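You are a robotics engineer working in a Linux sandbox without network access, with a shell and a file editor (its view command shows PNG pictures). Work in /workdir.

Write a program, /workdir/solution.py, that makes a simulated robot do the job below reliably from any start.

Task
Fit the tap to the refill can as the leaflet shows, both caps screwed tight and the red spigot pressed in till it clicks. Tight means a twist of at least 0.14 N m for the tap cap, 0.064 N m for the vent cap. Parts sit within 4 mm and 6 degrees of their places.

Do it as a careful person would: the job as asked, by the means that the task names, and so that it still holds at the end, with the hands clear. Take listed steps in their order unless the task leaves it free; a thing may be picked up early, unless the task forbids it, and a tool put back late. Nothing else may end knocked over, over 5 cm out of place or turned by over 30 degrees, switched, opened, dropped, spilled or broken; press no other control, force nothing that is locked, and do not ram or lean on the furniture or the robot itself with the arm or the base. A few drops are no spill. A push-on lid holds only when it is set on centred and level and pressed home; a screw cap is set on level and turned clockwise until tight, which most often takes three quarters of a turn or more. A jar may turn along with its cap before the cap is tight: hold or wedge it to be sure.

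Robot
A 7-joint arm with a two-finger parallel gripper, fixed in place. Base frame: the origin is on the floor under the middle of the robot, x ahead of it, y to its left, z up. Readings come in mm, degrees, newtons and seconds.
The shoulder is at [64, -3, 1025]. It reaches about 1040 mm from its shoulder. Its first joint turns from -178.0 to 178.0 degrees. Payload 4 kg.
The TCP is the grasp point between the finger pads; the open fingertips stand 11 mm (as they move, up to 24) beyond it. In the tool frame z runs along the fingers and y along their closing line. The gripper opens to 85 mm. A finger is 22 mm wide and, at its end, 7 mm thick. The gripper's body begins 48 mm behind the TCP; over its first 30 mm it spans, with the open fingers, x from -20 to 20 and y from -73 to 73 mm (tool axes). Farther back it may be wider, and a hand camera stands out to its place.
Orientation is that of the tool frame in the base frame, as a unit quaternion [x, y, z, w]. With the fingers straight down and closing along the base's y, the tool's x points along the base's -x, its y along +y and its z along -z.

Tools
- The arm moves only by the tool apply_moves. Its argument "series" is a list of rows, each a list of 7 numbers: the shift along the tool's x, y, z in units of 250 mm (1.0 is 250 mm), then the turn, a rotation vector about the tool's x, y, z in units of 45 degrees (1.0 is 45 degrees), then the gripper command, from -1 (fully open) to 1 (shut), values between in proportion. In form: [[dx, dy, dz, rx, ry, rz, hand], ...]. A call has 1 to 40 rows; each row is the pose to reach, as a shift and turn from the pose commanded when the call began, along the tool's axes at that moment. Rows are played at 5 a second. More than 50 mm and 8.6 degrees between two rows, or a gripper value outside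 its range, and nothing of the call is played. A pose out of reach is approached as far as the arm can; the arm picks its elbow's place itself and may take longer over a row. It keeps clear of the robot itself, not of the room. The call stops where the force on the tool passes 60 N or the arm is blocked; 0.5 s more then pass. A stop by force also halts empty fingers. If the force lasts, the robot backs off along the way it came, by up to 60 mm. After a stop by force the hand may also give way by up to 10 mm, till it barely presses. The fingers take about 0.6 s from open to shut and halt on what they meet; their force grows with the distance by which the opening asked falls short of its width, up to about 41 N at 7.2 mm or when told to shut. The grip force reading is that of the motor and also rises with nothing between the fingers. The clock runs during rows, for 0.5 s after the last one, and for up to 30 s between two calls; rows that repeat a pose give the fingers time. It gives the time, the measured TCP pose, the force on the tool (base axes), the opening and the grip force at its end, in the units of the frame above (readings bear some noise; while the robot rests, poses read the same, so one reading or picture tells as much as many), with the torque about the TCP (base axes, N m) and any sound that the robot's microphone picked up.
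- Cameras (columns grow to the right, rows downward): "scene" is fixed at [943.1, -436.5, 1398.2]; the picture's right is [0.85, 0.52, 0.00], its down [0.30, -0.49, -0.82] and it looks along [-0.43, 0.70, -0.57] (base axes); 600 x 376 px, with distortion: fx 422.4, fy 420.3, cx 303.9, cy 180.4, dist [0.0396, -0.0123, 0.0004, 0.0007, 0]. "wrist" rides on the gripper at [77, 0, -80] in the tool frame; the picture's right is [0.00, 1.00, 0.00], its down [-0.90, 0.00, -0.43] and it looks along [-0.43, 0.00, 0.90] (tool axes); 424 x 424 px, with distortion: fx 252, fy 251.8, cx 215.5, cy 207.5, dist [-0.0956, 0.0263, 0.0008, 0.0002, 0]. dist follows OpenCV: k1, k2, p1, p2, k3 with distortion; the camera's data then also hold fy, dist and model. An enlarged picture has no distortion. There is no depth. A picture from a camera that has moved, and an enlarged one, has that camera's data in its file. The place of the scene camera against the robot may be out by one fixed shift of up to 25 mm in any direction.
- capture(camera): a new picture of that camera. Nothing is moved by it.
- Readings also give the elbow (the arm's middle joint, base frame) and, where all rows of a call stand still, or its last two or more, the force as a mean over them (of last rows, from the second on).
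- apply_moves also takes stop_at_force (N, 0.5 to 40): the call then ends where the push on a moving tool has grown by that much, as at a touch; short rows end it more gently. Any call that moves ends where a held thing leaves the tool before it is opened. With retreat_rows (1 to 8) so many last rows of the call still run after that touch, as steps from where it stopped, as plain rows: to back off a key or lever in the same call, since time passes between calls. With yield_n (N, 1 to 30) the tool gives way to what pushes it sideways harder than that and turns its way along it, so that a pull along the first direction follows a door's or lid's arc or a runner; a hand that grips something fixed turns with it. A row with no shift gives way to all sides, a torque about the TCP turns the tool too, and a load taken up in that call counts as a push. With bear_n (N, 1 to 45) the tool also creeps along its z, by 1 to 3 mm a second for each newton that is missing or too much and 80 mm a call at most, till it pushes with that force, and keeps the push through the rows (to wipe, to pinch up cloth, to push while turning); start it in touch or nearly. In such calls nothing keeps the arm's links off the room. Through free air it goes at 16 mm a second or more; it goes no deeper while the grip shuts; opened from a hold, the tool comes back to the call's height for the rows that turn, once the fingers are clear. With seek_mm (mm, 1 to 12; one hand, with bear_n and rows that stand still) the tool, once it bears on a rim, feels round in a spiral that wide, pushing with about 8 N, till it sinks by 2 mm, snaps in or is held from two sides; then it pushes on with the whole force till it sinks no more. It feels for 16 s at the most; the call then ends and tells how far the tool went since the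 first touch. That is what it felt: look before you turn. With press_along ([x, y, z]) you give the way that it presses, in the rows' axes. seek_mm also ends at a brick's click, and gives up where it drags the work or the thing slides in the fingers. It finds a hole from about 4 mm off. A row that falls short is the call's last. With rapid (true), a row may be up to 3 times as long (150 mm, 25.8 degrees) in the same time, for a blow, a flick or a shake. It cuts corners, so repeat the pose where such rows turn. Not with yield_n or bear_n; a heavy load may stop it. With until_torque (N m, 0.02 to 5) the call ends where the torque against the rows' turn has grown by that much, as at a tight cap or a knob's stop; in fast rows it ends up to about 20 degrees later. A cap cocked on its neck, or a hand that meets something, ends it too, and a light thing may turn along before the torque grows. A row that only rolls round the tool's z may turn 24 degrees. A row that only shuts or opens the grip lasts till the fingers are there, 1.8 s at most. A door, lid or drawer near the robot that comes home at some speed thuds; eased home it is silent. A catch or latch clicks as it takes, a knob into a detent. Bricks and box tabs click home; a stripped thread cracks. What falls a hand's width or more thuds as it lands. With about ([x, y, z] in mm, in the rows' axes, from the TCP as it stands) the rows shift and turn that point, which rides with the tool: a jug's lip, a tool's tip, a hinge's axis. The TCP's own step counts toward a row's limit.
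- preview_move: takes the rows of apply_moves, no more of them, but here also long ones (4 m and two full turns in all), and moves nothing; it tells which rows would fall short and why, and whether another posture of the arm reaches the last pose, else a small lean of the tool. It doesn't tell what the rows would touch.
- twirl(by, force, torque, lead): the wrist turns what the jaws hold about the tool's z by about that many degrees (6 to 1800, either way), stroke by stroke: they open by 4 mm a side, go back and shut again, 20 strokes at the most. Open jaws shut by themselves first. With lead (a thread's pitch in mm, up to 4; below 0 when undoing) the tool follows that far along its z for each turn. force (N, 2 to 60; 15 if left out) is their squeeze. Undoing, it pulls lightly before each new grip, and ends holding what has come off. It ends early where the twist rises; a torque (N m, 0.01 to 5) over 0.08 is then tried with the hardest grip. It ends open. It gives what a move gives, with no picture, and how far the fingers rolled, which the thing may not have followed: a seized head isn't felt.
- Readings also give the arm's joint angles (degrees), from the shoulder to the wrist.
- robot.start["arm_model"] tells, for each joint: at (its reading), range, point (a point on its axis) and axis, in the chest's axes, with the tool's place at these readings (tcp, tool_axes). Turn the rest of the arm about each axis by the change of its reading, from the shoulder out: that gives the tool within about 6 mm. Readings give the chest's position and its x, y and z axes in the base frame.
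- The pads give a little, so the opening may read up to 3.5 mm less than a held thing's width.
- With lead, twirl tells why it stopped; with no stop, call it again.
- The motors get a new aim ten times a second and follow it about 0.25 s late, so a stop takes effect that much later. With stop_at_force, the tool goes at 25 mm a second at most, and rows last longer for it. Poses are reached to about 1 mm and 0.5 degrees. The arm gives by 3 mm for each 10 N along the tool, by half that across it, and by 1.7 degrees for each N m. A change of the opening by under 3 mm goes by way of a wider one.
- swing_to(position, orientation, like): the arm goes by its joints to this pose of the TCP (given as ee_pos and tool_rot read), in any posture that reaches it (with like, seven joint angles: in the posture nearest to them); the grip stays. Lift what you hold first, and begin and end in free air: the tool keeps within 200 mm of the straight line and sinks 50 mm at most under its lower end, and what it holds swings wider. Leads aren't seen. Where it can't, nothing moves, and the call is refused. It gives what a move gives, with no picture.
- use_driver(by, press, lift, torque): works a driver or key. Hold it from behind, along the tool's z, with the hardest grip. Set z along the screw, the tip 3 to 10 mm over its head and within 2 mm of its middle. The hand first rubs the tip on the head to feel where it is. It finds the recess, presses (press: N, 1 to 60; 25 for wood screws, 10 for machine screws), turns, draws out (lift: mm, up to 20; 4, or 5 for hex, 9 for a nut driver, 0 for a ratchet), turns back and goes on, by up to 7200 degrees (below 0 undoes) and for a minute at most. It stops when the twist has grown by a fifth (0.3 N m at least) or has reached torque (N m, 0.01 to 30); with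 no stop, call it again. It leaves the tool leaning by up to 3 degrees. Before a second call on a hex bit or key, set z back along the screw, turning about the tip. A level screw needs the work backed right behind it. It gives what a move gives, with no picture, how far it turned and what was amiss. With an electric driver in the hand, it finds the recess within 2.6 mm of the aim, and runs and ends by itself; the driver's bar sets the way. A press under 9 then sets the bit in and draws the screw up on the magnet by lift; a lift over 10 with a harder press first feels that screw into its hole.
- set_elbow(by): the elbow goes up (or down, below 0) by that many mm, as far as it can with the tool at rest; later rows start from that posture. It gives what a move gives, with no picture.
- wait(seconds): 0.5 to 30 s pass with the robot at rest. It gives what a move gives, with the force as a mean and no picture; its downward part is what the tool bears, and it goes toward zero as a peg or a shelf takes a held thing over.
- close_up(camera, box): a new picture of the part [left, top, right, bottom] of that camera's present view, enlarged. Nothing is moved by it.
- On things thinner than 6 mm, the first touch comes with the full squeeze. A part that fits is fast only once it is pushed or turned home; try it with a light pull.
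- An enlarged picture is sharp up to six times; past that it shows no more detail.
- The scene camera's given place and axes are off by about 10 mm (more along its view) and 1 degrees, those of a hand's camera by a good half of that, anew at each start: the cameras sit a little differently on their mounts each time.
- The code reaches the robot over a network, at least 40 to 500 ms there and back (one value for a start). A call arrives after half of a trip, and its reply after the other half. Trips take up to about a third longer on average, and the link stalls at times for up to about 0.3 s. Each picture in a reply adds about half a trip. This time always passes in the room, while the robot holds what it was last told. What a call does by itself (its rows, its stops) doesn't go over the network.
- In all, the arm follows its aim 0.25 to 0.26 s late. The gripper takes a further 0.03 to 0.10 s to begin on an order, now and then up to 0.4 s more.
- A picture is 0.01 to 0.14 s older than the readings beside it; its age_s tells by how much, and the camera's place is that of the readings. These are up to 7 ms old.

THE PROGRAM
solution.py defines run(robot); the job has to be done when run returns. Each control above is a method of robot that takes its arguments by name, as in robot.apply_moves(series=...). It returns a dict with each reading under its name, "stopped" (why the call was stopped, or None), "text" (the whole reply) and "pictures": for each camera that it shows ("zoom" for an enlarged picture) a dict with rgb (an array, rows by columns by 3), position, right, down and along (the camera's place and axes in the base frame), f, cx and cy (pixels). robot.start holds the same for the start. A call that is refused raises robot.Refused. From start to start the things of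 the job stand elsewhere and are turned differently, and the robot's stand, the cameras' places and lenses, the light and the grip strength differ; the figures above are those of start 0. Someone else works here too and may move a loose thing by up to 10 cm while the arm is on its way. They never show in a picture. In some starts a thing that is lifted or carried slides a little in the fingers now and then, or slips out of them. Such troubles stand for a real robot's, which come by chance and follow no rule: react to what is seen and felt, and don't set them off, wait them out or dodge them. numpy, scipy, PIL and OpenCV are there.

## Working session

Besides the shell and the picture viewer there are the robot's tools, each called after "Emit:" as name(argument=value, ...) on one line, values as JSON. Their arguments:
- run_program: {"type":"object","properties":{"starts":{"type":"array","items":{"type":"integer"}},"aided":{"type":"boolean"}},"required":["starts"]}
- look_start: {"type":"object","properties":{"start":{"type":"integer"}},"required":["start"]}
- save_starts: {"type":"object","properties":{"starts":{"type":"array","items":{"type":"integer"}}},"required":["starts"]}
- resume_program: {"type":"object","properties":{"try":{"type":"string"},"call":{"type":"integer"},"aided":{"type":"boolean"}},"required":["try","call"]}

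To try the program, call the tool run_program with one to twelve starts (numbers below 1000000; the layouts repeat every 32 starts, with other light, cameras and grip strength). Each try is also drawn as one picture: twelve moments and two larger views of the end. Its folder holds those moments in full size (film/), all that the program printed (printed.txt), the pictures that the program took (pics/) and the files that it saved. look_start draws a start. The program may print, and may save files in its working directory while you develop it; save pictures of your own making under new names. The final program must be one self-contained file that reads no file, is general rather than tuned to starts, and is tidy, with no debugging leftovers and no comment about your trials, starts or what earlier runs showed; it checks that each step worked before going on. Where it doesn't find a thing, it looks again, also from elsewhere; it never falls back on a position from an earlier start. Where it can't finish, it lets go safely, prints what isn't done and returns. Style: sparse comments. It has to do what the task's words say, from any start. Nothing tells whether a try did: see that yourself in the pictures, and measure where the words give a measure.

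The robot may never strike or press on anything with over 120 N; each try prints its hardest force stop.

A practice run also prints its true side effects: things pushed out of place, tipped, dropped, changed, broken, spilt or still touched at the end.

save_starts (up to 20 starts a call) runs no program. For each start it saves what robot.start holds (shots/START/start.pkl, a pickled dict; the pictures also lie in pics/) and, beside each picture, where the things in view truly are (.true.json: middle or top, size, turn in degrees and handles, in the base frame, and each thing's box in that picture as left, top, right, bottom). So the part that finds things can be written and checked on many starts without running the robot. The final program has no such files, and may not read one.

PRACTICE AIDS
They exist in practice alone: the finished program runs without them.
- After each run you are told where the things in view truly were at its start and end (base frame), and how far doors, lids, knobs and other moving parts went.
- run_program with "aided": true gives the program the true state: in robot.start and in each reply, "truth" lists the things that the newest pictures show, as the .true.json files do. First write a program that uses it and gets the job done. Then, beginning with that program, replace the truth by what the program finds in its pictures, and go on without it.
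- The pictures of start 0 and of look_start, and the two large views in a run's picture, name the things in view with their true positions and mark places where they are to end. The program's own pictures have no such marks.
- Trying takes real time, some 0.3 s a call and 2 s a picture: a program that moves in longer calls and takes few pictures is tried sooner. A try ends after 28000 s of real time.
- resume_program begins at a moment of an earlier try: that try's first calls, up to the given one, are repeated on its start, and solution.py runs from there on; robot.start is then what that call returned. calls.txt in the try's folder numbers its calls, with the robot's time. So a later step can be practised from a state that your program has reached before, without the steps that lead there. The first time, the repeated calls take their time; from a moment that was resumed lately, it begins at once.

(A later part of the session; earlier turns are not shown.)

```bash
cd /workdir && cat src/50_find.py && sed -n 1,140p src/10_vision.py
```

```text
# ---------------------------------------------------------------- finding things

def overlap(model, pose, views):
    """How well the model's outline and the patch of its colour cover each other, 0 to 1."""
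    shares = []
    for view in views:
        inside = model.mask(pose, view)
        around = grown(inside, 0.35 * model.radius * view.scale(pose(model.middle))) & ~inside & ~view.blind
        inside &= ~view.blind
        if inside.sum() > 100:
            shade = view.shade(model.colour)
            shares.append(shade[inside].sum() / (inside.sum() + shade[around].sum()))
    return float(np.mean(shares)) if shares else 0.0


def share(model, pose, views):
    """How much of the model's patch in the pictures has its colour, 0 to 1."""
    shades = np.concatenate([[], *(view.shade(model.colour)[model.mask(pose, view) & ~view.blind] for view in views)])
    return float(shades.mean()) if len(shades) > 100 else 0.0


def find_can(views):
    """The can's pose in wide pictures, or None."""
    rough = guess_can(views)
    if rough is None:
        return None
    normal, right, used = 0.01 * np.eye(3), 0.01 * rough, []
    for view in views:
        middle, area, whole = largest_blob(view, "yellow")
        if area > 1200:
            ray = unit(view.pose.R @ view.rays(middle))
            across = np.eye(3) - np.outer(ray, ray)
            if np.linalg.norm(across @ (rough - view.pose.p)) < 250:
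                weight = 1.0 if whole else 0.1
                normal, right = normal + weight * across, right + weight * across @ view.pose.p
                used.append(view)
    middle = np.linalg.solve(normal, right)
    stages = [(r, True) for r in (35, 35, 30, 25, 20, 15, 15, 10, 10, 8)]
    poses = [fit(CAN, Pose(middle, turn(Z, yaw)).shifted(turn(Z, yaw) @ [-45, 0, -80]), used[:5], stages, UPRIGHT)
             for yaw in range(0, 360, 45)]
    poses += [fit(CAN, max(poses, key=lambda p: overlap(CAN, p, used)) @ Pose((80, 0, 0), turn(Z, 180)), used, stages[5:], UPRIGHT)]
    pose = max(poses, key=lambda p: overlap(CAN, p, used))
    pose = fit(CAN, pose, used, [(6, True), (6, True), (4, False), (3, False), (3, False)], UPRIGHT)
    note("can", pose.p, round(pose.yaw, 1), "overlap", round(overlap(CAN, pose, used), 2))  # DEV
    return pose if overlap(CAN, pose, used) > 0.62 else None


def find_leaflet(points, can, views):
    """The leaning sheet's pose, or None: its plane from the features on it, its ends from the table beside it."""
    height = points[:, 2] - can.p[2]
    points = points[(height > 15) & (height < 290) & (np.linalg.norm(points - can.p, axis=1) < 750)]
    points = points[np.min([s.gap(can.local(points)) for s in CAN.solids], axis=0) > 10]
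    if len(points) < 20:
        return None
    rng, best = np.random.default_rng(0), np.zeros(len(points), bool)
    for a, b, c in points[rng.integers(len(points), size=(1500, 3))]:
        normal = np.cross(b - a, c - a)
        if np.linalg.norm(normal) > 1000 and 0.2 < abs(unit(normal)[2]) < 0.85:
            on = np.abs((points - a) @ unit(normal)) < 4
            best = on if on.sum() > best.sum() else best
    if best.sum() < 20:
        return None
    middle = points[best].mean(0)
    normal = np.linalg.svd(points[best] - middle, full_matrices=False)[2][2]
    normal *= np.sign(normal[2])
    along = unit(np.cross(Z, normal))
    up = np.cross(normal, along)
    pose = Pose(middle - up * (middle[2] - can.p[2]) / up[2], np.array([along, up, normal]).T)
    xs = np.arange(-500.0, 500, 2)
    foot = pose(box(xs, range(8, 80, 6), [0])).reshape(len(xs), -1, 3)
    paper, seen = np.zeros((2, len(xs)))
    for view in views:
        uv = view.project(foot)
        clear = view.sees(uv) & (view.sample(CAN.mask(can, view).astype(np.float32), uv) == 0)
        clear &= unit(view.pose.p - pose.p) @ normal > 0.3
        bare = view.shade("wood") * (1 - view.shade("yellow"))
        paper += ((view.sample(view.shade("white") - bare, uv) * clear).sum(1))
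        seen += clear.sum(1)
    middle = xs[np.convolve(paper / (seen + 3), np.ones(LEAFLET_WIDTH // 2), "same").argmax()]
    note("leaflet", best.sum(), pose([middle, 0, 0]), round(heading(along), 1), round(angle(up, Z), 1))  # DEV
    return pose.shifted(along * middle)


class Plan:
    """The table seen from above, put together from wide pictures."""
    CELL = 2.5

    def __init__(self, views, room):
        self.views, self.table, self.can = views, room.table, room.things[CAN]
        steps = np.arange(-700, 700, self.CELL)
        self.xy = np.stack(np.meshgrid(steps, steps), -1) + self.can.p[:2]
        self.on_can = (np.abs(self.can.local(self.points(0))[..., :2] - [40, 0]) < [85, 58]).all(-1)
        self.in_room = room.before_wall(self.points(0)) > 10
        self.weights = {}
        self.hidden = {view: view.blind | (LEAFLET in room.things and grown(LEAFLET.mask(room.things[LEAFLET], view), 1))
                       for view in views}

    def points(self, height):
        return np.dstack([self.xy, np.full(self.xy.shape[:2], self.table + height)])

    def warp(self, view, image, height):
        lens = np.array([[view.f, 0, view.centre[0]], [0, view.f, view.centre[1]], [0, 0, 1]])
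        origin = np.r_[self.xy[0, 0], self.table + height] - view.pose.p
        matrix = lens @ view.pose.R.T @ np.array([X * self.CELL, Y * self.CELL, origin]).T
        return cv2.warpPerspective(image.astype(np.float32), matrix, self.xy.shape[:2],
                                   flags=cv2.INTER_LINEAR | cv2.WARP_INVERSE_MAP)

    def mosaic(self, image, height):
        """What the pictures show at each cell at that height; near and steep pictures count most."""
        if height not in self.weights:
            self.weights = {height: []}
            for view in self.views:
                drop = float(view.pose.p[2] - self.table - height)
                far = ((self.xy - view.pose.p[:2]) ** 2).sum(2).astype(np.float32) + drop ** 2
                seen = ~self.hidden[view] & ~(CAN.mask(self.can, view) & (height < CAN_TOP))
                steep = (far < 3 * drop ** 2) * (drop * 450 / far) ** 2
                self.weights[height].append(steep * (self.warp(view, seen, height) > 0.99))
        weights = self.weights[height]
        return (sum(self.warp(v, image(v), height) * w for v, w in zip(self.views, weights))
                / (sum(weights) + 0.03)).astype(np.float32)

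    def coloured(self, colour, height):
        return self.mosaic(lambda view: view.shade(colour), height)

    def band(self, inner, outer):
        steps = np.arange(-np.ceil(outer / self.CELL), np.ceil(outer / self.CELL) + 1) * self.CELL
        radius = np.hypot(*np.meshgrid(steps, steps))
        return ((radius >= inner) & (radius <= outer)).astype(np.uint8)

    def mean(self, image, inner, outer):
        kernel = self.band(inner, outer)
        return cv2.filter2D(image, -1, kernel / kernel.sum())

    def candidates(self, part, count=3):
        """The likeliest places of a part's middle, on the table or on the can, best first."""
        inside, outside, heights = {
            STRAINER: ((0, 20), [(36, 46)], (26, 36)), RING: ((18, 22), [(0, 11), (30, 38)], (4, 14, 24)),
            CAP: ((0, 22), [(42, 52)], (26,)), SPIGOT: ((0, 9), [(26, 34)], (12, 30)),
            VENT: ((0, 9), [(21, 28)], (14, 24))}[part]
        found = []
        for height in (*heights, CAN_TOP + heights[0]):
            shade = self.coloured(part.colour, height)
            shade = cv2.morphologyEx(shade, cv2.MORPH_TOPHAT, self.band(0, part.radius + 16))
            ground = (self.coloured("yellow", height) if height > CAN_TOP
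                      else self.coloured("wood", height) + 0.3 * self.coloured("mat", height))
            ground = self.mean(ground, *outside[-1])
            score = self.mean(shade, *inside) - 0.8 * np.max([self.mean(shade, *b) for b in outside], axis=0)
            score *= ramp(ground, 0.1, 0.4) * (self.on_can == (height > CAN_TOP)) * self.in_room
            peaks = (score > 0.15) & (score == cv2.dilate(score, np.ones((15, 15), np.uint8)))
            found += [(score[i, j], np.r_[self.xy[i, j], self.table + height]) for i, j in np.argwhere(peaks)]
        kept = []
        for score, point in sorted(found, key=lambda f: -f[0]):
            if all(np.linalg.norm(point - other) > 35 for other in kept[:count]) and len(kept) < count:
                kept.append(point)
                note("  candidate", part.name, round(float(score), 2), point)  # DEV
        return kept

    def board(self):
        """The pose of the parts board, which is yellower than the table, or None."""
        wood = np.float32(self.coloured("wood", BOARD_TOP) * (1 - self.coloured("yellow", BOARD_TOP)) > 0.7)
        tint = self.mosaic(lambda v: (v.smooth[..., 0] - v.smooth[..., 2]) / (v.smooth[..., [0, 2]].sum(2) + 8), BOARD_TOP)
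        black = self.mean(self.coloured("black", 28), 0, 12)
        cells = np.stack(np.meshgrid(*[np.arange(-64, 65) * self.CELL] * 2, [0]), -1)[:, :, 0]

        def average(patch):
            kernel = (patch / patch.sum()).astype(np.float32)
            cover = cv2.filter2D(wood, -1, kernel)
            return cv2.filter2D(tint * wood, -1, kernel) / (cover + 1e-3), cover

        best = 0, None
        for yaw in range(0, 180, 4):
            gap = (np.abs(cells @ turn(Z, yaw)) - [85, 100, 200]).max(2)
            (inside, covered), (beside, framed) = average(gap < 0), average((gap > 3) & (gap < 22))
            score = (inside - beside) * ramp(covered, 0.45, 0.65) * ramp(framed, 0.3, 0.5)
            if score.max() > best[0]:
                best = score.max(), Pose([*self.xy.reshape(-1, 2)[score.argmax()], self.table], turn(Z, yaw))
        if best[0] < 0.03:
            return None
        pose = fit(Model("wood", [BOARD.solids[0].points]), best[1], self.views, [(r, False) for r in (7, 5, 4, 3)], UPRIGHT[[0, 1, 3]])

        def holder(pose):
            j, i = np.round((pose(HOLDER)[:2] - self.xy[0, 0]) / self.CELL).astype(int).clip(0, len(black) - 1)
            return black[i, j]

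        note("  board", round(float(best[0]), 3), pose.p, round(pose.yaw, 1))  # DEV
        return max((pose, pose.turned(turn(Z, 180))), key=holder)

    def clutter(self, colour):
        """Points on the things of that colour that stand about."""
        shades = {view: cv2.dilate(view.shade(colour), np.ones((2, 2), np.uint8)) for view in self.views}
        return np.vstack([self.points(h)[::2, ::2][self.mosaic(shades.get, h)[::2, ::2] > 0.7] for h in (14, 24, 36, 50, 65)])

    def spots(self):
        """Points with bare table all round them."""
        wood = self.coloured("wood", 0) * (1 - self.coloured("yellow", 0))
        return self.points(0)[::8, ::8][self.mean(wood, 0, 50)[::8, ::8] > 0.93]


def near_edge(spots, shoulder):
    """The line along which the bare table ends toward the robot: with (x, y, 1) it gives the way beyond it."""
    if len(spots) < 30:
        return np.zeros(3)
    hull = ConvexHull(spots[:, :2], qhull_options="QJ")
    lengths = np.linalg.norm(np.diff(hull.points[hull.simplices], axis=1)[:, 0], axis=1)
    return hull.equations[(lengths * (hull.equations @ [*shoulder[:2], 1] > 0)).argmax()]


def rating(part, pose, views):
    return support(part, pose, views) + 0.5 * overlap(part, pose, views)


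def shows(model, pose, views, least=0.45):
    edges, colour = support(model, pose, views), share(model, pose, views)
    return edges > least and colour > 0.4 or edges > 0.8 and colour > 0.12


def refine(part, pose, views, free=ANY):
    """The pose fitted from a guess that is some millimetres off."""
    coarse = [(min(reach, 4.5) if part is RING else reach, True) for reach, _ in COARSE]
    tries = [fit(part, pose, views, coarse + FINE, free), fit(part, pose, views, [(4, False), (3, False)] + FINE, free)]
    return max(tries, key=lambda p: rating(part, p, views))


def hollow_up(pose, views):
    """Whether the vent cap is the other way round: its hollow shows dark, and a groove runs round its closed end."""
    def light(points):
        return np.log(view.sample(view.smooth, view.project(pose(points)))[..., 1] + 4)

    evidence = 0.0
    for view in views:
        eye = unit(pose.local(view.pose.p) - VENT.middle)
        if abs(eye[2]) > 0.62:
            end = VENT.height * (eye[2] > 0)
            hollow, rim = light([circle(r, end, n=16) for r in (3, 5.5, 8)]), light([circle(10.6, end)])
            evidence += eye[2] * (np.median(rim) - np.percentile(hollow, 25) - 0.3)
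        else:
            wall = np.array([np.roll(circle(12.5, z, n=72), 10, 0)[:21] for z in np.arange(0.5, 16.6, 0.25)])
            wall = light(wall @ turn(Z, heading(eye)).T).mean(1)
            groove = (wall[:-8] + wall[8:]) / 2 - wall[4:-4]
            evidence += 4 * (groove[:16].max() - groove[-16:].max())
    return evidence > 0


def ring_guesses(middle, views):
    """The poses near that point, at any slant, in which the ring would lie on black in all pictures."""
    steps, rim = np.arange(-62, 63, 2.0), 11
    cells = (middle + box(steps, steps, steps)).reshape(len(steps), -1, 3)
    black = np.min([v.sample(v.shade("black"), v.project(cells), 0.4) for v in views], axis=0).reshape([len(steps)] * 3)
    cells, found = cells.reshape(*black.shape, 3)[rim:-rim, rim:-rim, rim:-rim].reshape(-1, 3), []

    def along(points):
        return np.mean([black[tuple(slice(rim + k, len(steps) - rim + k) for k in cell)]
                        for cell in np.round(points / 2).astype(int)], axis=0)

    for tilt in range(0, 91, 15):
        for R in (turn(Z, way) @ turn(Y, tilt) for way in range(0, 360 if tilt else 1, 15)):
            score = along(circle(20.3, 0, n=20) @ R.T) - 0.5 * along(circle(8, 0, n=4) @ R.T)
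            found.append((score.max(), Pose(cells[score.argmax()] - R @ RING.middle, R)))
    return [pose for _, pose in sorted(found, key=lambda pair: -pair[0])[:5]]


def recognise(part, middle, views, room):
    """The part's pose near that point, whichever way it lies, or None."""
    def guesses(axes):
        for axis, yaw in itertools.product(axes, range(0, part.period or 1, 45)):
            R = shortest_turn(Z, axis) @ turn(Z, yaw)
            yield fit(part, Pose(middle - R @ part.middle, R), views, [(14, True)] * (0 if part is RING else 3), SLIDE)

    def rated(guess, free=ANY):
        pose = fit(part, refine(part, guess, views, free), views, FINE)
        return rating(part, pose, views) - 0.3 * (not room.admits(part, pose)), pose

    def top(pairs):
        return max(pairs, key=lambda pair: pair[0])

    def polished(best):
        for _ in range(3):
            score, pose = best
            near = [pose.turned(turn(axis, 12), pose(part.middle)) for axis in circle(1, 0, n=4) @ pose.R.T]
            best = top([(score + 0.02, pose), *map(rated, near + spun(pose, range(30, part.period, 30)))])
            if best[1] is pose:
                return score, pose
        return best

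    best = top(rated(guess, UPRIGHT) for guess in guesses([Z]))
    if 0.75 < best[0] < 1.3:
        best = polished(best)
    if best[0] < 1.2:
        middle = best[1](part.middle) if best[0] > 0.6 and part is not RING else middle
        others = ring_guesses(middle, views) if part is RING else guesses([Z, *circle(0.5, 0.87, n=4), -Z, *circle(1, 0, n=8)])
        best = top([(best[0] + 0.02, best[1]), *map(rated, others)])
        best = polished(best) if best[0] > 0.75 else best
    pose = best[1]
    if part is VENT and hollow_up(pose, views) or part is RING and pose.tilt > 90:
        pose = fit(part, pose.turned(turn(pose.R[:, 0], 180), pose(part.middle)), views, FINE)
    mark(views, part, pose)  # DEV
    note("  recognise", part.name, pose(part.middle), "tilt", round(pose.tilt, 1), "yaw", round(pose.yaw), "sup", round(support(part, pose, views), 2), "ov", round(overlap(part, pose, views), 2), "sh", round(share(part, pose, views), 2))  # DEV
    return pose if shows(part, pose, views) and best[0] > 0.85 else None
"""Fits the tap to the refill can: strainer, sealing ring, tap cap, spigot, vent cap."""
import collections
import functools
import itertools

import cv2
import numpy as np
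from scipy.linalg import block_diag
from scipy.ndimage import maximum_filter1d
from scipy.optimize import least_squares
from scipy.spatial import ConvexHull, cKDTree
from scipy.spatial.transform import Rotation as Rot

X, Y, Z = np.eye(3)


class Trouble(Exception):
    """A step that cannot be finished."""


# ---------------------------------------------------------------- geometry

def unit(v):
    return v / np.linalg.norm(v)


def turn(axis, degrees):
    return Rot.from_rotvec(unit(axis) * degrees, degrees=True).as_matrix()


def angle(a, b):
    return np.degrees(np.arctan2(np.linalg.norm(np.cross(a, b)), a @ b))


def heading(v):
    return np.degrees(np.arctan2(v[1], v[0]))


def wrap(degrees, period=360):
    return (degrees + period / 2) % period - period / 2


def shortest_turn(a, b):
    axis = np.cross(a, b)
    if np.linalg.norm(axis) < 1e-8:
        axis = np.cross(a, X if abs(a[0]) < 0.9 else Y)
    return turn(axis, angle(a, b))


class Pose:
    def __init__(self, p=(0, 0, 0), R=np.eye(3)):
        self.p, self.R = np.array(p, float), np.array(R, float)

    def __call__(self, points):
        return np.asarray(points, float) @ self.R.T + self.p

    def __matmul__(self, other):
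        return Pose(self(other.p), self.R @ other.R)

    def local(self, points):
        return (np.asarray(points, float) - self.p) @ self.R

    def inv(self):
        return Pose(-self.p @ self.R, self.R.T)

    def shifted(self, by):
        return Pose(self.p + by, self.R)

    def turned(self, R, about=None):
        about = self.p if about is None else about
        return Pose(about + R @ (self.p - about), R @ self.R)

    @property
    def axis(self):
        return self.R[:, 2]

    @property
    def tilt(self):
        return angle(self.axis, Z)

    @property
    def yaw(self):
        return heading(shortest_turn(self.axis, Z) @ self.R[:, 0])


def turn_between(a, b):
    return np.degrees(np.arccos(np.clip((np.trace(a.R @ b.R.T) - 1) / 2, -1, 1)))


def between(a, b, step, swing=7.0):
    """Poses from a to b, at most that many mm and degrees apart."""
    shift, twist = b.p - a.p, Rot.from_matrix(b.R @ a.R.T).as_rotvec(degrees=True)
    n = int(max(1, np.ceil(np.linalg.norm(shift) / step), np.ceil(np.linalg.norm(twist) / swing)))
    return [Pose(a.p + shift * t, Rot.from_rotvec(twist * t, degrees=True).as_matrix() @ a.R)
            for t in np.arange(1, n + 1) / n]


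def spun(pose, yaws=range(0, 360, 15)):
    return [pose @ Pose(R=turn(Z, yaw)) for yaw in yaws]


def circle(r, z, x=0.0, n=48):
    a = np.arange(n) * 2 * np.pi / n
    return np.c_[x + r * np.cos(a), r * np.sin(a), np.full(n, float(z))]


def lathe(*profile, x=0.0):
    return np.vstack([circle(r, z, x) for r, z in profile])


def rounded(corners, r):
    ball = np.vstack([circle(np.cos(e), np.sin(e), n=16) for e in np.radians(np.arange(-90, 91, 22.5))])
    return (np.array(corners, float)[:, None] + r * ball).reshape(-1, 3)


def box(xs, ys, zs):
    return np.array(list(itertools.product(xs, ys, zs)), float)


class Solid:
    """A convex body."""
    SIDES = np.vstack([circle(1, 0, n=16), circle(0.5 ** 0.5, 0.5 ** 0.5, n=8), circle(0.5 ** 0.5, -0.5 ** 0.5, n=8), Z, -Z])

    def __init__(self, points):
        hull = ConvexHull(points)
        self.points = points[hull.vertices]
        self.planes = np.unique(hull.equations.round(5), axis=0)
        self.extent = (self.points @ self.SIDES.T).max(0)

    def gap(self, points):
        return (points @ self.SIDES.T - self.extent).max(-1)

    def entry(self, eye, points):
        """How far before each point the ray from the eye enters the body; nan where it misses."""
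        rays = points - eye
        length = np.linalg.norm(rays, axis=1)
        slope = (rays / length[:, None]) @ self.planes[:, :3].T
        slope[np.abs(slope) < 1e-9] = 1e-9
        t = -(self.planes[:, :3] @ eye + self.planes[:, 3]) / slope
        enter = np.where(slope < 0, t, -np.inf).max(1)
```

```bash
cd /workdir && cp -r src src_033 && grep -n "!!" runs/033_start65/notes.txt | cut -c1-260 | head -20; grep -n "put_down" runs/033_start65/trace.txt | cut -c1-260 | head -14; cat t38.py | head -30; cat t11.py | head -40
```

```text
2:[10] !! ['travel', 'overview']  {'out of reach, approached as far as the arm can': 'row 1'}
73:[206] !! ['travel', 'look']  {'out of reach, approached as far as the arm can': 'row 1'}
130:[462] !! ['roll_cap', 'drive'] stopped in row 10: the torque grew by the amount asked; the commanded pose is now the meas 
157:[537] !! ['follow', 'carry'] stopped in row 26: the held thing left the tool; the commanded pose is now the measured on 
175:[624] !! ['travel', 'carry']  {'out of reach, approached as far as the arm can': 'row 1'}
203:[718] !! ['lower', 'fit_spigot'] stopped in row 9: the force on the tool changed by as much as was asked; the commanded pos {'heard': 'snap'}
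228:[793] !! ['follow', 'carry'] stopped in row 24: the held thing left the tool; the commanded pose is now the measured on 
232:[807] !! ['travel', 'look']  {'out of reach, approached as far as the arm can': 'row 1'}
250:[845] !! ['follow', 'travel']  {'out of reach, approached as far as the arm can': 'row 9 (row 9: joint 6 at its end (1 is at the shoulder); short by 6.0 mm and 1.0 degrees)'}
252:[849] !! ['line', 'settle'] stopped in row 15: the force on the tool passed its limit at 75 N (the readings are from a 
254:[860] !! ['grip', 'release']  {'heard': 'thud, thud, thud'}
268:[911] !! ['travel', 'look']  {'out of reach, approached as far as the arm can': 'row 1'}
273:[934] !! ['travel', 'look']  {'out of reach, approached as far as the arm can': 'row 1'}
276:[947] !! ['travel', 'look']  {'out of reach, approached as far as the arm can': 'row 1'}
237:858.2 play<lower<put_down p [321.7, 502.9, 906.0] yaw 146.3 lean 8.7 F [-0.4, -0.3, 1.2] T [0.0, 0.05, 0.0] w 24.4 26.6 q [54, 41, -24, 77, 26, 64, -117] stopped in row 32: the force on the tool changed by as much as was ask 
import glob,re,numpy as np
for d in sorted(glob.glob('runs/029_*')+glob.glob('runs/03[23]_*')):
    L=open(d+'/trace.txt').read().splitlines();N=[n for n in open(d+'/notes.txt') if re.match(r'\[\d+\] travel',n)]
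    T=[]
    for l in L:
        m=re.match(r'(\S+) (\S+) p \[(.*?)\].* q (\[.*?\])(.*)',l)
        if m: T.append((float(m[1]),m[2],np.array(eval(m[3])),m[4],m[5]))
    out=[]
    for n in N:
        t=int(n[1:n.index(']')]);g=np.array(re.search(r'\[([^\]]*)\]',n[n.index('travel'):])[1].split(),float);rows=int(n.split()[2])
        c=[x for x in T if x[0]>t+0.5 and x[1]=='play<follow<travel'][:1+(rows+1)//40]
        if c:
            e=np.linalg.norm(c[-1][2]-g)
            if e>4: out.append('%d:%.0f%s'%(t,e,'*' if 'reach' in c[-1][4] else 's' if 'stop' in c[-1][4] else ''))
    print(d[5:],len(N),' '.join(out))
exec(open('/workdir/off.py').read())
import time,sys
trace=lambda a:None;note=lambda *a:None
N=dict(zip(PARTS,('strainer cup','sealing ring','tap cap','tap spigot','vent cap')))
H=dict(zip(PARTS,(46,12,20,32,16)))
def seats(part): return seats_at(part.seat@Pose(Z*getattr(part,"thread",0),turn(Z,36*(part is CAP))),part.period)
for st in map(int,sys.argv[1:]):
    job=load(None,f'/tmp/job{st}.pkl');T=truth(st);arm=job.arm;out=f'{st}:'
    for part in PARTS:
        t=T[N[part]];pose=Pose(np.array(t['centre'])-part.middle,turn(Z,t['yaw'] if part.period else 0))
        if t['tilt']>5: pose.p[2]=750
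        hold,direct=job.choose_hold(part,pose,seats(part));del job.room.things[part]
        if direct:
            arm.pose=arm.aim=(pose@hold).shifted(45*Z);arm.joints[6]=arm.roll(arm.pose);arm.load=part,hold.inv();arm.width=hold.width;arm.preset(hold.width)
            goal=(job.can@job.best_seat(part,hold,seats(part))[1]@hold).shifted(Z*H[part]);got=[]
            arm.follow=got.append;arm.travel=lambda g:got.append(None);t0=time.time();job.carry(goal)
            if got[0]:
                P=np.array([q(arm.load[1].p) for q in got[0]]);L=np.linalg.norm(np.diff(P,axis=0),axis=1);hi=P[1:,2]>840
                out+=f' | n{len(P)} low {L[~hi].sum():.0f} hi {L[hi].sum():.0f} top {P[:,2].max()-740:.0f} e{(P[1:][hi,:2]@job.room.edge[:2]+job.room.edge[2]).max():.0f} {time.time()-t0:.0f}s'
            else: out+=' | FALLBACK'
            arm.load=None
        else: out+=' | indirect' if hold else ' | NONE'
        job.set_fitted(part,job.can@part.seat)
    print(out,flush=True)
```

```bash
cd /workdir && cat sm.py; for r in 029 032 033; do grep -h "!!" runs/${r}_*/notes.txt | sed 's/^\[[0-9]*\] //' | cut -c1-120 | sort | uniq -c | sort -rn | head -14; echo; done
```

```text
# sm.py RUN[:START].. : compact anomaly summary
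import sys,glob,re
for a in sys.argv[1:]:
  for d in sorted(glob.glob('runs/%03d_start%s'%(int(a.split(':')[0]),(a+':*').split(':')[1]))):
    out=[];T=[];ncan=0;nre=0
    for l in open(d+'/notes.txt'):
        l=re.sub(r' +',' ',l.strip());t,_,b=l.partition(' ');w=b.split();f=lambda s:[float(x) for x in re.findall(r'-?\d+\.?\d*(?:e-?\d+)?',s)];n=f(b)
        if not w or not t.startswith('['): continue
        if w[0]=='pick': part=w[1]
        if w[0]=='!!':
            if "'row 1'" in b and 'travel' in b and 'look' in b or "'row 1'" in b and w[1]=="['pick'," or 'torque grew' in b and 'heard' not in b: continue
            if "'row 1'" in b and 'stopped' not in b: continue
            out.append(t+re.sub(r"stopped in |; the comm[^{]*|the force on the tool changed by as much as was asked|['\"]",'',b)[2:110])
        elif w[0]=='recognise' and (n[-3]<0.7 or n[-5]>8): out.append(f'{t}rec {w[1]} tilt {n[-5]} sup {n[-3]} ov {n[-2]}')
        elif w[0]=='pick' and (n[0]>0 or n[2]>3): out.append(f'{t}pick {w[1]} {n[0]:.0f}/{n[2]:.0f}')
        elif w[0]=='hover' and (n[3]<0.6 or n[4]<0.45 or max(map(abs,n[:2]))>1.5): out.append(t+b)
        elif w[0]=='in' and (n[7]<0.6 or max(map(abs,n[:3]))>2.5 or max(map(abs,n[3:6]))>5): out.append(t+b)
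        elif w[0]=='target' and (n[4]<0.55 or max(map(abs,n[:3]))>3 or abs(n[3])>2): out.append(t+b)
        elif w[0]=='lowered' and (abs(n[2])>4 or 'True' in b): out.append(t+b)
        elif w[0]=='regrip':
            nre+=1
            if abs(n[3])>2.5: out.append(t+b)
        elif w[0]=='travel' and n[1]<-3: out.append(t+b)
        elif w[0]=='examine': out.append(t+'ex '+w[1][:4]+' %.1f,%.1f,%.1f t%.0f'%tuple(n[:4])+(' y%.0f'%n[4] if w[1] in('tap','spigot') else '')+(' s%.2f'%n[5] if n[5]<0.7 else ''))
        elif w[0]=='rolled':
            if n[1]<6.5: T.append(n[6])
            elif n[0]<n[1]-6 and 'STOP' not in b: out.append(t+b[:20])
        elif w[0]=='TURNED': out.append(f'TURNED {n[0]:.0f} T{T} regrips {nre}');T=[];nre=0
        elif w[0]=='can' and 'sup' in b and min(n[4:])<0.65: out.append(t+b)
        elif w[0]=='carry' and b.endswith('[]'): out.append(t+'NOWAY')
        elif w[0]=='press' and 'seek' in b: out.append(t+'seek '+b[b.find('['):][:22])
        elif w[0]=='check' and n[3]<0.8: out.append(t+b)
        elif w[0]=='gripped' and part=='spigot' and n[0]>9: out.append(t+b[:18])
        elif w[0] in('put','centred'): out.append(t+b[:12])
    print(d[5:],t,open(d+'/printed.txt').read().strip()[-200:],'\n  ',' | '.join(out),T or '')
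     11 !! ['travel', 'overview']  {'out of reach, approached as far as the arm can': 'row 1'}
      8 !! ['travel', 'look']  {'out of reach, approached as far as the arm can': 'row 1'}
      6 !! ['line', 'lower'] stopped in row 4: the force on the tool changed by as much as was asked; the commanded pos {'heard'
      4 !! ['roll_cap', 'drive'] stopped in row 6: the torque grew by the amount asked; the commanded pose is now the measu 
      2 !! ['roll_cap', 'drive'] stopped in row 3: the torque grew by the amount asked; the commanded pose is now the measu 
      2 !! ['roll_cap', 'drive'] stopped in row 10: the torque grew by the amount asked; the commanded pose is now the meas 
      2 !! ['follow', 'travel']  {'out of reach, approached as far as the arm can': 'row 2 (row 2: joint 1 at its end (1 is at t
      2 !! ['carry', 'hover']  {'out of reach, approached as far as the arm can': 'row 1'}
      1 !! ['travel', 'withdraw']  {'out of reach, approached as far as the arm can': 'row 1'}
      1 !! ['travel', 'regrip']  {'out of reach, approached as far as the arm can': 'row 1'}
      1 !! ['roll_cap', 'drive'] stopped in row 9: the torque grew by the amount asked; the commanded pose is now the measu 
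      1 !! ['roll_cap', 'drive'] stopped in row 5: the torque grew by the amount asked; the commanded pose is now the measu 
      1 !! ['roll_cap', 'drive'] stopped in row 4: the torque grew by the amount asked; the commanded pose is now the measu 
      1 !! ['press', 'deliver'] stopped in row 6: it sank and bears again, or is held from two sides; the commanded pose i {'the

     21 !! ['travel', 'overview']  {'out of reach, approached as far as the arm can': 'row 1'}
     10 !! ['travel', 'look']  {'out of reach, approached as far as the arm can': 'row 1'}
      4 !! ['line', 'lower'] stopped in row 4: the force on the tool changed by as much as was asked; the commanded pos {'heard'
      3 !! ['follow', 'travel']  {'out of reach, approached as far as the arm can': 'row 2 (row 2: joint 1 at its end (1 is at t
      2 !! ['travel', 'regrip']  {'out of reach, approached as far as the arm can': 'row 1'}
      2 !! ['travel', 'pick']  {'out of reach, approached as far as the arm can': 'row 1'}
      2 !! ['roll_cap', 'drive'] stopped in row 4: the torque grew by the amount asked; the commanded pose is now the measu 
      2 !! ['roll_cap', 'drive'] stopped in row 10: the torque grew by the amount asked; the commanded pose is now the meas 
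      2 !! ['carry', 'hover']  {'out of reach, approached as far as the arm can': 'row 1'}
      1 !! ['travel', 'withdraw']  {'out of reach, approached as far as the arm can': 'row 1'}
      1 !! ['roll_cap', 'drive'] stopped in row 8: the torque grew by the amount asked; the commanded pose is now the measu 
      1 !! ['roll_cap', 'drive'] stopped in row 7: the torque grew by the amount asked; the commanded pose is now the measu 
      1 !! ['roll_cap', 'drive'] stopped in row 6: the torque grew by the amount asked; the commanded pose is now the measu 
      1 !! ['roll_cap', 'drive'] stopped in row 5: the torque grew by the amount asked; the commanded pose is now the measu 

     17 !! ['travel', 'look']  {'out of reach, approached as far as the arm can': 'row 1'}
      3 !! ['travel', 'overview']  {'out of reach, approached as far as the arm can': 'row 1'}
      2 !! ['travel', 'pick']  {'out of reach, approached as far as the arm can': 'row 1'}
      2 !! ['roll_cap', 'drive'] stopped in row 6: the torque grew by the amount asked; the commanded pose is now the measu 
      2 !! ['roll_cap', 'drive'] stopped in row 2: the torque grew by the amount asked; the commanded pose is now the measu 
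      2 !! ['roll_cap', 'drive'] stopped in row 10: the torque grew by the amount asked; the commanded pose is now the meas 
      2 !! ['lower', 'fit_spigot'] stopped in row 10: the force on the tool changed by as much as was asked; the commanded po {'
      1 !! ['travel', 'regrip']  {'out of reach, approached as far as the arm can': 'row 1'}
      1 !! ['travel', 'carry']  {'out of reach, approached as far as the arm can': 'row 1'}
      1 !! ['roll_cap', 'drive'] stopped in row 9: the torque grew by the amount asked; the commanded pose is now the measu 
      1 !! ['roll_cap', 'drive'] stopped in row 4: the torque grew by the amount asked; the commanded pose is now the measu 
      1 !! ['roll_cap', 'drive'] stopped in row 3: the torque grew by the amount asked; the commanded pose is now the measu 
      1 !! ['roll_cap', 'drive'] stopped in row 32: the torque grew by the amount asked; the commanded pose is now the meas 
      1 !! ['press', 'deliver'] stopped in row 6: it sank and bears again, or is held from two sides; the commanded pose i {'the
```

```bash
cd /workdir && for s in 64 66 72; do grep -B1 -A1 "play<grip<release" runs/033_start$s/trace.txt | grep -A2 -E "roll_cap|press" | cut -c1-150 | awk 'NR<=16' | sed 's/T \[.*w / w /'; echo; done
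```

```text
359.3 play<roll_cap<drive p [563.0, 399.4, 930.1] yaw 54.8 lean 15.0 F [-2.4, -1.4, 7.8]  w 56.2 33.3 q [44, 41, 16, 71, -19, 56
361.3 play<grip<release p [563.0, 399.3, 930.1] yaw 54.8 lean 15.0 F [0.11, 0.01, 0.14]  w 71.4 0.0 q [44, 41, 16, 72, -19, 56, -
362.8 play<line<release p [562.2, 399.6, 983.0] yaw 54.8 lean 15.0 F [0.0, -0.3, 1.3]  w 71.4 0.0 q [44, 38, 17, 66, -18, 64, -15
--
401.4 play<roll_cap<drive p [564.1, 401.1, 924.5] yaw 61.8 lean 0.6 F [-3.6, -3.7, 7.4]  w 56.1 33.4 q [46, 54, 22, 46, -18, 84, 
403.4 play<grip<release p [564.1, 401.1, 924.6] yaw 61.8 lean 0.6 F [-0.08, 0.23, 0.34]  w 70.6 0.1 q [46, 54, 22, 46, -18, 84, -148
404.9 play<line<release p [565.5, 400.9, 976.3] yaw 61.8 lean 0.6 F [1.1, 0.2, -0.2]  w 70.6 0.0 q [45, 53, 22, 37, -17, 92, -150]  
--
445.7 play<roll_cap<drive p [564.4, 400.8, 919.4] yaw 62.9 lean 0.3 F [-3.2, 0.4, 8.6]  w 54.4 33.5 q [50, 55, 35, 47, -28, 84, -1
447.6 play<grip<release p [564.4, 400.8, 919.4] yaw 62.9 lean 0.3 F [0.05, 0.56, -0.05]  w 69.7 0.1 q [50, 55, 35, 47, -28, 84, 
449.2 play<line<release p [563.6, 400.7, 971.9] yaw 62.8 lean 0.3 F [0.7, 0.9, -0.9]  w 69.7 0.0 q [49, 53, 35, 40, -28, 92, -14
--
487.7 play<roll_cap<tighten_cap p [565.3, 400.8, 917.2] yaw 121.1 lean 0.5 F [-2.3, -2.6, 16.7]  w 55.9 33.4 q [50, 55, 34, 48, -
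489.7 play<grip<release p [565.2, 400.8, 917.2] yaw 120.8 lean 0.6 F [-0.09, 0.15, 0.35]  w 71.6 0.1 q [50, 54, 34, 48, -26, 83, -85
491.2 play<line<release p [565.7, 399.2, 963.1] yaw 119.7 lean 0.4 F [-0.2, -0.7, -0.7]  w 71.6 0.0 q [49, 54, 34, 41, -26, 91, 
--

319.1 play<roll_cap<drive p [531.2, 455.4, 925.5] yaw 68.1 lean 0.1 F [1.3, -0.2, 10.7]  w 56.7 34.4 q [57, 57, 42, 43, -34, 88, 
320.9 play<grip<release p [531.2, 455.4, 925.5] yaw 68.1 lean 0.1 F [0.26, 0.05, 0.16]  w 71.8 0.1 q [57, 57, 42, 43, -34, 88, -1
322.4 play<line<release p [530.8, 456.2, 976.3] yaw 68.1 lean 0.1 F [1.2, -0.2, -0.4]  w 71.8 0.0 q [55, 56, 42, 34, -34, 96, -144]
--
355.2 play<roll_cap<drive p [531.0, 455.0, 921.7] yaw 66.2 lean 0.3 F [-1.0, -0.6, 8.7]  w 55.7 34.4 q [59, 59, 50, 44, -41, 89, -
357.0 play<grip<release p [531.0, 455.0, 921.7] yaw 66.2 lean 0.1 F [0.13, 0.27, 0.28]  w 70.4 0.1 q [59, 59, 50, 44, -41, 89, -14
358.7 play<line<release p [530.5, 452.9, 973.7] yaw 66.2 lean 0.4 F [1.0, -0.1, -0.4]  w 70.4 0.1 q [56, 57, 50, 35, -40, 97, -14
--
397.9 play<roll_cap<drive p [530.9, 454.5, 916.4] yaw 68.7 lean 0.3 F [-3.6, 0.1, 13.1]  w 54.2 35.2 q [60, 60, 56, 45, -46, 90, -1
400.6 play<grip<release p [530.9, 454.4, 916.4] yaw 68.7 lean 0.5 F [0.15, 0.35, 0.15]  w 69.5 0.1 q [60, 60, 56, 45, -46, 90, -1
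402.0 play<line<release p [531.4, 453.0, 964.9] yaw 68.6 lean 0.2 F [-0.9, 0.3, -0.4]  w 69.5 0.0 q [58, 59, 56, 37, -45, 97, -139
--
429.5 play<roll_cap<tighten_cap p [531.1, 454.3, 915.1] yaw -96.2 lean 0.5 F [-1.2, -5.5, 16.9]  w 55.8 35.0 q [56, 56, 37, 45, -3
431.8 play<grip<release p [531.1, 454.3, 915.0] yaw -96.0 lean 0.3 F [0.12, -0.17, 0.13]  w 71.3 0.0 q [56, 56, 36, 45, -30, 85,
433.2 play<line<release p [531.1, 454.1, 959.9] yaw -97.4 lean 0.3 F [-0.2, 0.1, 0.3]  w 71.3 0.0 q [54, 56, 36, 37, -29, 93, 50] 
--

912.5 play<roll_cap<drive p [465.8, 596.7, 928.0] yaw 175.7 lean 21.7 F [-2.1, -2.6, 7.9]  w 56.0 19.3 q [79, 64, 57, 38, -32, 80
914.5 play<grip<release p [465.8, 596.7, 928.1] yaw 175.7 lean 21.6 F [-0.21, 0.01, -0.07]  w 71.3 0.0 q [78, 64, 57, 38, -32, 80,
916.0 play<line<release p [465.3, 596.6, 980.6] yaw 175.7 lean 21.6 F [-0.2, 0.2, -0.8]  w 71.3 0.1 q [75, 62, 56, 28, -31, 88, -
--
940.1 play<roll_cap<drive p [466.0, 596.8, 928.3] yaw 176.8 lean 21.0 F [-1.9, -4.5, 8.2]  w 56.7 23.9 q [79, 65, 62, 38, -38, 8
942.1 play<grip<release p [466.0, 596.7, 928.3] yaw 176.7 lean 21.0 F [-0.06, 0.02, -0.05]  w 71.9 0.0 q [79, 65, 62, 38, -37, 8
943.7 play<line<release p [466.0, 598.3, 980.4] yaw 176.8 lean 20.6 F [0.1, 0.1, -0.2]  w 71.9 0.0 q [75, 63, 61, 27, -36, 90, -52
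--
966.4 play<roll_cap<drive p [466.8, 597.5, 926.9] yaw 171.8 lean 20.9 F [0.0, -1.0, 6.8]  w 55.5 23.0 q [78, 67, 65, 33, -39, 85, -
968.3 play<grip<release p [466.8, 597.5, 926.9] yaw 171.8 lean 20.9 F [0.13, 0.06, 0.13]  w 70.9 0.0 q [78, 67, 64, 33, -39, 85, -
969.8 play<line<release p [466.9, 598.1, 978.6] yaw 171.8 lean 21.0 F [0.8, -0.6, 0.0]  w 70.9 0.0 q [74, 65, 64, 22, -38, 93, -
--
995.1 play<roll_cap<drive p [468.0, 597.1, 925.5] yaw 175.9 lean 21.1 F [-0.2, -1.3, 7.5]  w 56.6 24.3 q [80, 66, 67, 38, -42, 8
997.0 play<grip<release p [468.0, 597.1, 925.5] yaw 175.9 lean 21.1 F [0.07, 0.05, 0.14]  w 71.9 0.0 q [80, 66, 67, 38, -42, 82, -5
998.6 play<line<release p [467.3, 597.7, 976.9] yaw 175.9 lean 20.8 F [0.8, -0.6, 0.0]  w 71.9 0.1 q [75, 64, 66, 27, -41, 90, -52
--
```

```bash
cd /workdir && for d in runs/02[3-9]_* runs/03*_*; do [ -f $d/trace.txt ] && echo "$(basename $d) $(head -1 $d/trace.txt | grep -o 'p \[[^]]*\]') $(head -1 $d/trace.txt | grep -o 'q \[[^]]*\]') last $(tail -1 $d/trace.txt | grep -o 'q \[[^]]*\]') $(grep -c 'joint 1 at' $d/trace.txt)"; done | awk '{s=$1; sub(/.*start/,"",s); print s%32, $0}' | sort -n | awk '!seen[$1]++ || $8<0' | cut -c1-170
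```

```text
0 023_start32 p [410.2, 207.5, 1115.9] q [11, 15, -27, 78, 6, 89, 143] last q [7, 34, -7, 44, 10, 103, 98] 0
1 023_start33 p [113.5, 358.5, 1102.0] q [81, 7, -1, 89, 0, 84, 99] last q [8, 38, -41, 43, 30, 106, 88] 0
2 023_start34 p [424.5, 182.6, 1112.8] q [2, 16, -34, 79, 9, 88, 145] last q [9, 35, -18, 43, 16, 104, 95] 0
3 023_start35 p [174.9, 333.2, 1145.4] q [69, 5, -2, 83, 0, 92, 109] last q [26, 34, -15, 44, 14, 103, 96] 0
4 024_start4 p [225.2, 301.4, 1149.9] q [60, 4, -1, 83, 0, 93, 119] last q [20, 47, -6, 68, 13, 38, 104] 0
5 023_start37 p [449.3, 97.6, 1053.3] q [-30, 24, -64, 89, 22, 81, 144] last q [21, 33, 2, 45, 4, 102, 101] 0
6 026_start6 p [339.1, 282.6, 1048.9] q [45, 13, 0, 91, 0, 76, 135] last q [30, 14, -20, 91, 5, 76, 130] 0
7 023_start39 p [172.5, 426.2, 1070.4] q [76, 18, 1, 80, 0, 82, 105] last q [12, 34, -9, 43, 11, 103, 98] 0
8 023_start40 p [255.4, 392.1, 1053.7] q [61, 18, -3, 83, 1, 79, 116] last q [24, 34, -4, 44, 8, 103, 99] 0
9 027_start41 p [77.5, 368.0, 1093.6] q [86, 8, -2, 89, 0, 83, 93] last q [57, 11, -36, 88, 6, 83, 86] 0
10 023_start42 p [457.1, 51.9, 1086.5] q [-37, 24, -68, 84, 22, 87, 150] last q [16, 34, -4, 44, 8, 103, 99] 0
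11 028_start43 p [282.1, 362.9, 1073.2] q [57, 16, -2, 83, 0, 81, 121] last q [42, 18, -24, 82, 7, 82, 114] 0
12 023_start44 p [457.8, -45.0, 1055.0] q [48, 34, 92, 92, -34, 90, -135] last q [28, 34, -4, 44, 8, 103, 99] 0
13 023_start45 p [365.7, 87.3, 1151.7] q [-54, 18, -94, 85, 18, 96, 142] last q [25, 34, -8, 44, 10, 103, 98] 0
14 023_start46 p [254.2, 383.0, 1086.4] q [63, 16, 1, 80, 0, 84, 117] last q [31, 34, -6, 43, 9, 104, 98] 0
15 023_start47 p [346.9, 284.2, 1087.9] q [45, 13, 0, 84, 0, 83, 136] last q [-8, 34, -2, 43, 7, 103, 100] 0
```

```bash
cd /workdir && head -24 runs/029_start71/trace.txt | sed 's/F \[.*w [0-9. ]* q/q/' | cut -c1-250
```

```text
0.0 __init__<__init__<run p [368.4, 76.5, 1139.3] yaw -0.0 lean 0.0 q [118, -24, 73, 90, 23, 96, 137]  
8.3 play<follow<travel p [568.8, -104.4, 1154.9] yaw 88.3 lean 5.7 q [148, -28, 144, 55, 17, 96, -88]  
9.7 follow<travel<overview p [568.8, -104.2, 1155.2] yaw 88.4 lean 5.8 q [155, -26, 160, 55, 9, 95, -83]  {'out of reach, approached as far as the arm can': 'row 1'}
12.4 play<follow<travel p [524.1, 67.1, 1103.5] yaw 109.4 lean 26.5 q [134, -12, 135, 92, -14, 65, -67]  
13.2 follow<travel<overview p [524.2, 67.1, 1103.4] yaw 109.4 lean 26.5 q [134, -12, 135, 92, -14, 65, -67]  {'out of reach, approached as far as the arm can': 'row 1'}
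17.5 play<follow<travel p [518.0, 246.8, 1156.4] yaw -161.7 lean 5.6 q [175, -39, 102, 55, 43, 104, -34]  
18.3 follow<travel<overview p [518.0, 246.8, 1156.5] yaw -161.7 lean 5.6 q [175, -39, 102, 55, 43, 104, -34]  {'out of reach, approached as far as the arm can': 'row 1'}
19.6 play<follow<travel p [512.2, 251.3, 1153.6] yaw -158.4 lean 5.7 q [175, -44, 90, 56, 53, 109, -38]  {'out of reach, approached as far as the arm can': 'row 2 (row 2: joint 1 at its end (1 is at the shoulder); short by 10.0 mm and 4.0 degrees)'}
20.7 play<follow<travel p [511.5, 253.1, 1155.2] yaw -157.5 lean 5.8 q [176, -44, 90, 56, 53, 109, -37]  {'out of reach, approached as far as the arm can': 'row 2 (row 2: joint 1 at its end (1 is at the shoulder); short by 21.0 mm and 7.0 degrees)'}
26.2 play<follow<travel p [373.7, 294.7, 1093.8] yaw -10.5 lean 28.6 q [162, -51, 55, 109, 67, 90, 67]  
29.1 follow<travel<overview p [373.6, 294.8, 1093.8] yaw -10.5 lean 28.7 q [117, -12, 63, 109, 20, 49, 112]  {'out of reach, approached as far as the arm can': 'row 1'}
32.9 play<follow<travel p [585.3, 123.9, 1131.8] yaw -64.2 lean 5.6 q [40, 42, 70, 46, -37, 109, 123]  
35.0 follow<travel<overview p [585.4, 123.9, 1132.1] yaw -64.2 lean 5.5 q [30, 35, 33, 45, -13, 103, 111]  {'out of reach, approached as far as the arm can': 'row 1'}
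54.5 play<follow<travel p [545.8, 467.7, 1078.6] yaw -23.5 lean 13.9 q [45, 47, 17, 32, -22, 92, 120]  
59.9 play<follow<travel p [566.5, 419.7, 1052.4] yaw -151.5 lean 32.8 q [28, 56, 17, 24, -48, 105, -1]  
64.1 play<follow<travel p [420.5, 544.0, 1054.7] yaw -107.2 lean 32.5 q [82, 54, 43, 33, -2, 95, 18]  
65.8 follow<travel<look p [420.5, 544.1, 1054.7] yaw -107.2 lean 32.6 q [76, 52, 20, 32, 17, 96, 12]  {'out of reach, approached as far as the arm can': 'row 1'}
70.8 play<follow<travel p [469.4, 285.1, 922.9] yaw -138.5 lean 5.4 q [42, 36, 12, 80, -6, 70, 12]  
74.7 play<follow<travel p [418.1, 272.1, 904.6] yaw -78.7 lean 31.2 q [70, 22, 19, 121, 44, 28, 13]  
80.5 play<follow<travel p [443.8, 242.1, 906.6] yaw 156.1 lean 30.9 q [18, 24, 8, 115, -51, 44, 1]  
86.3 play<follow<travel p [476.4, 301.1, 818.3] yaw -146.2 lean 14.4 q [44, 36, 11, 107, -15, 24, 12]  
87.1 play<line<settle p [476.5, 301.1, 818.4] yaw -146.2 lean 14.4 q [44, 36, 11, 107, -15, 24, 12]  
88.0 play<line<settle p [476.0, 300.6, 817.4] yaw -146.2 lean 14.4 q [43, 36, 11, 107, -15, 24, 12]  
90.8 play<follow<travel p [469.6, 290.2, 908.4] yaw -138.5 lean 5.7 q [40, 37, 8, 81, -5, 68, 10]  
```

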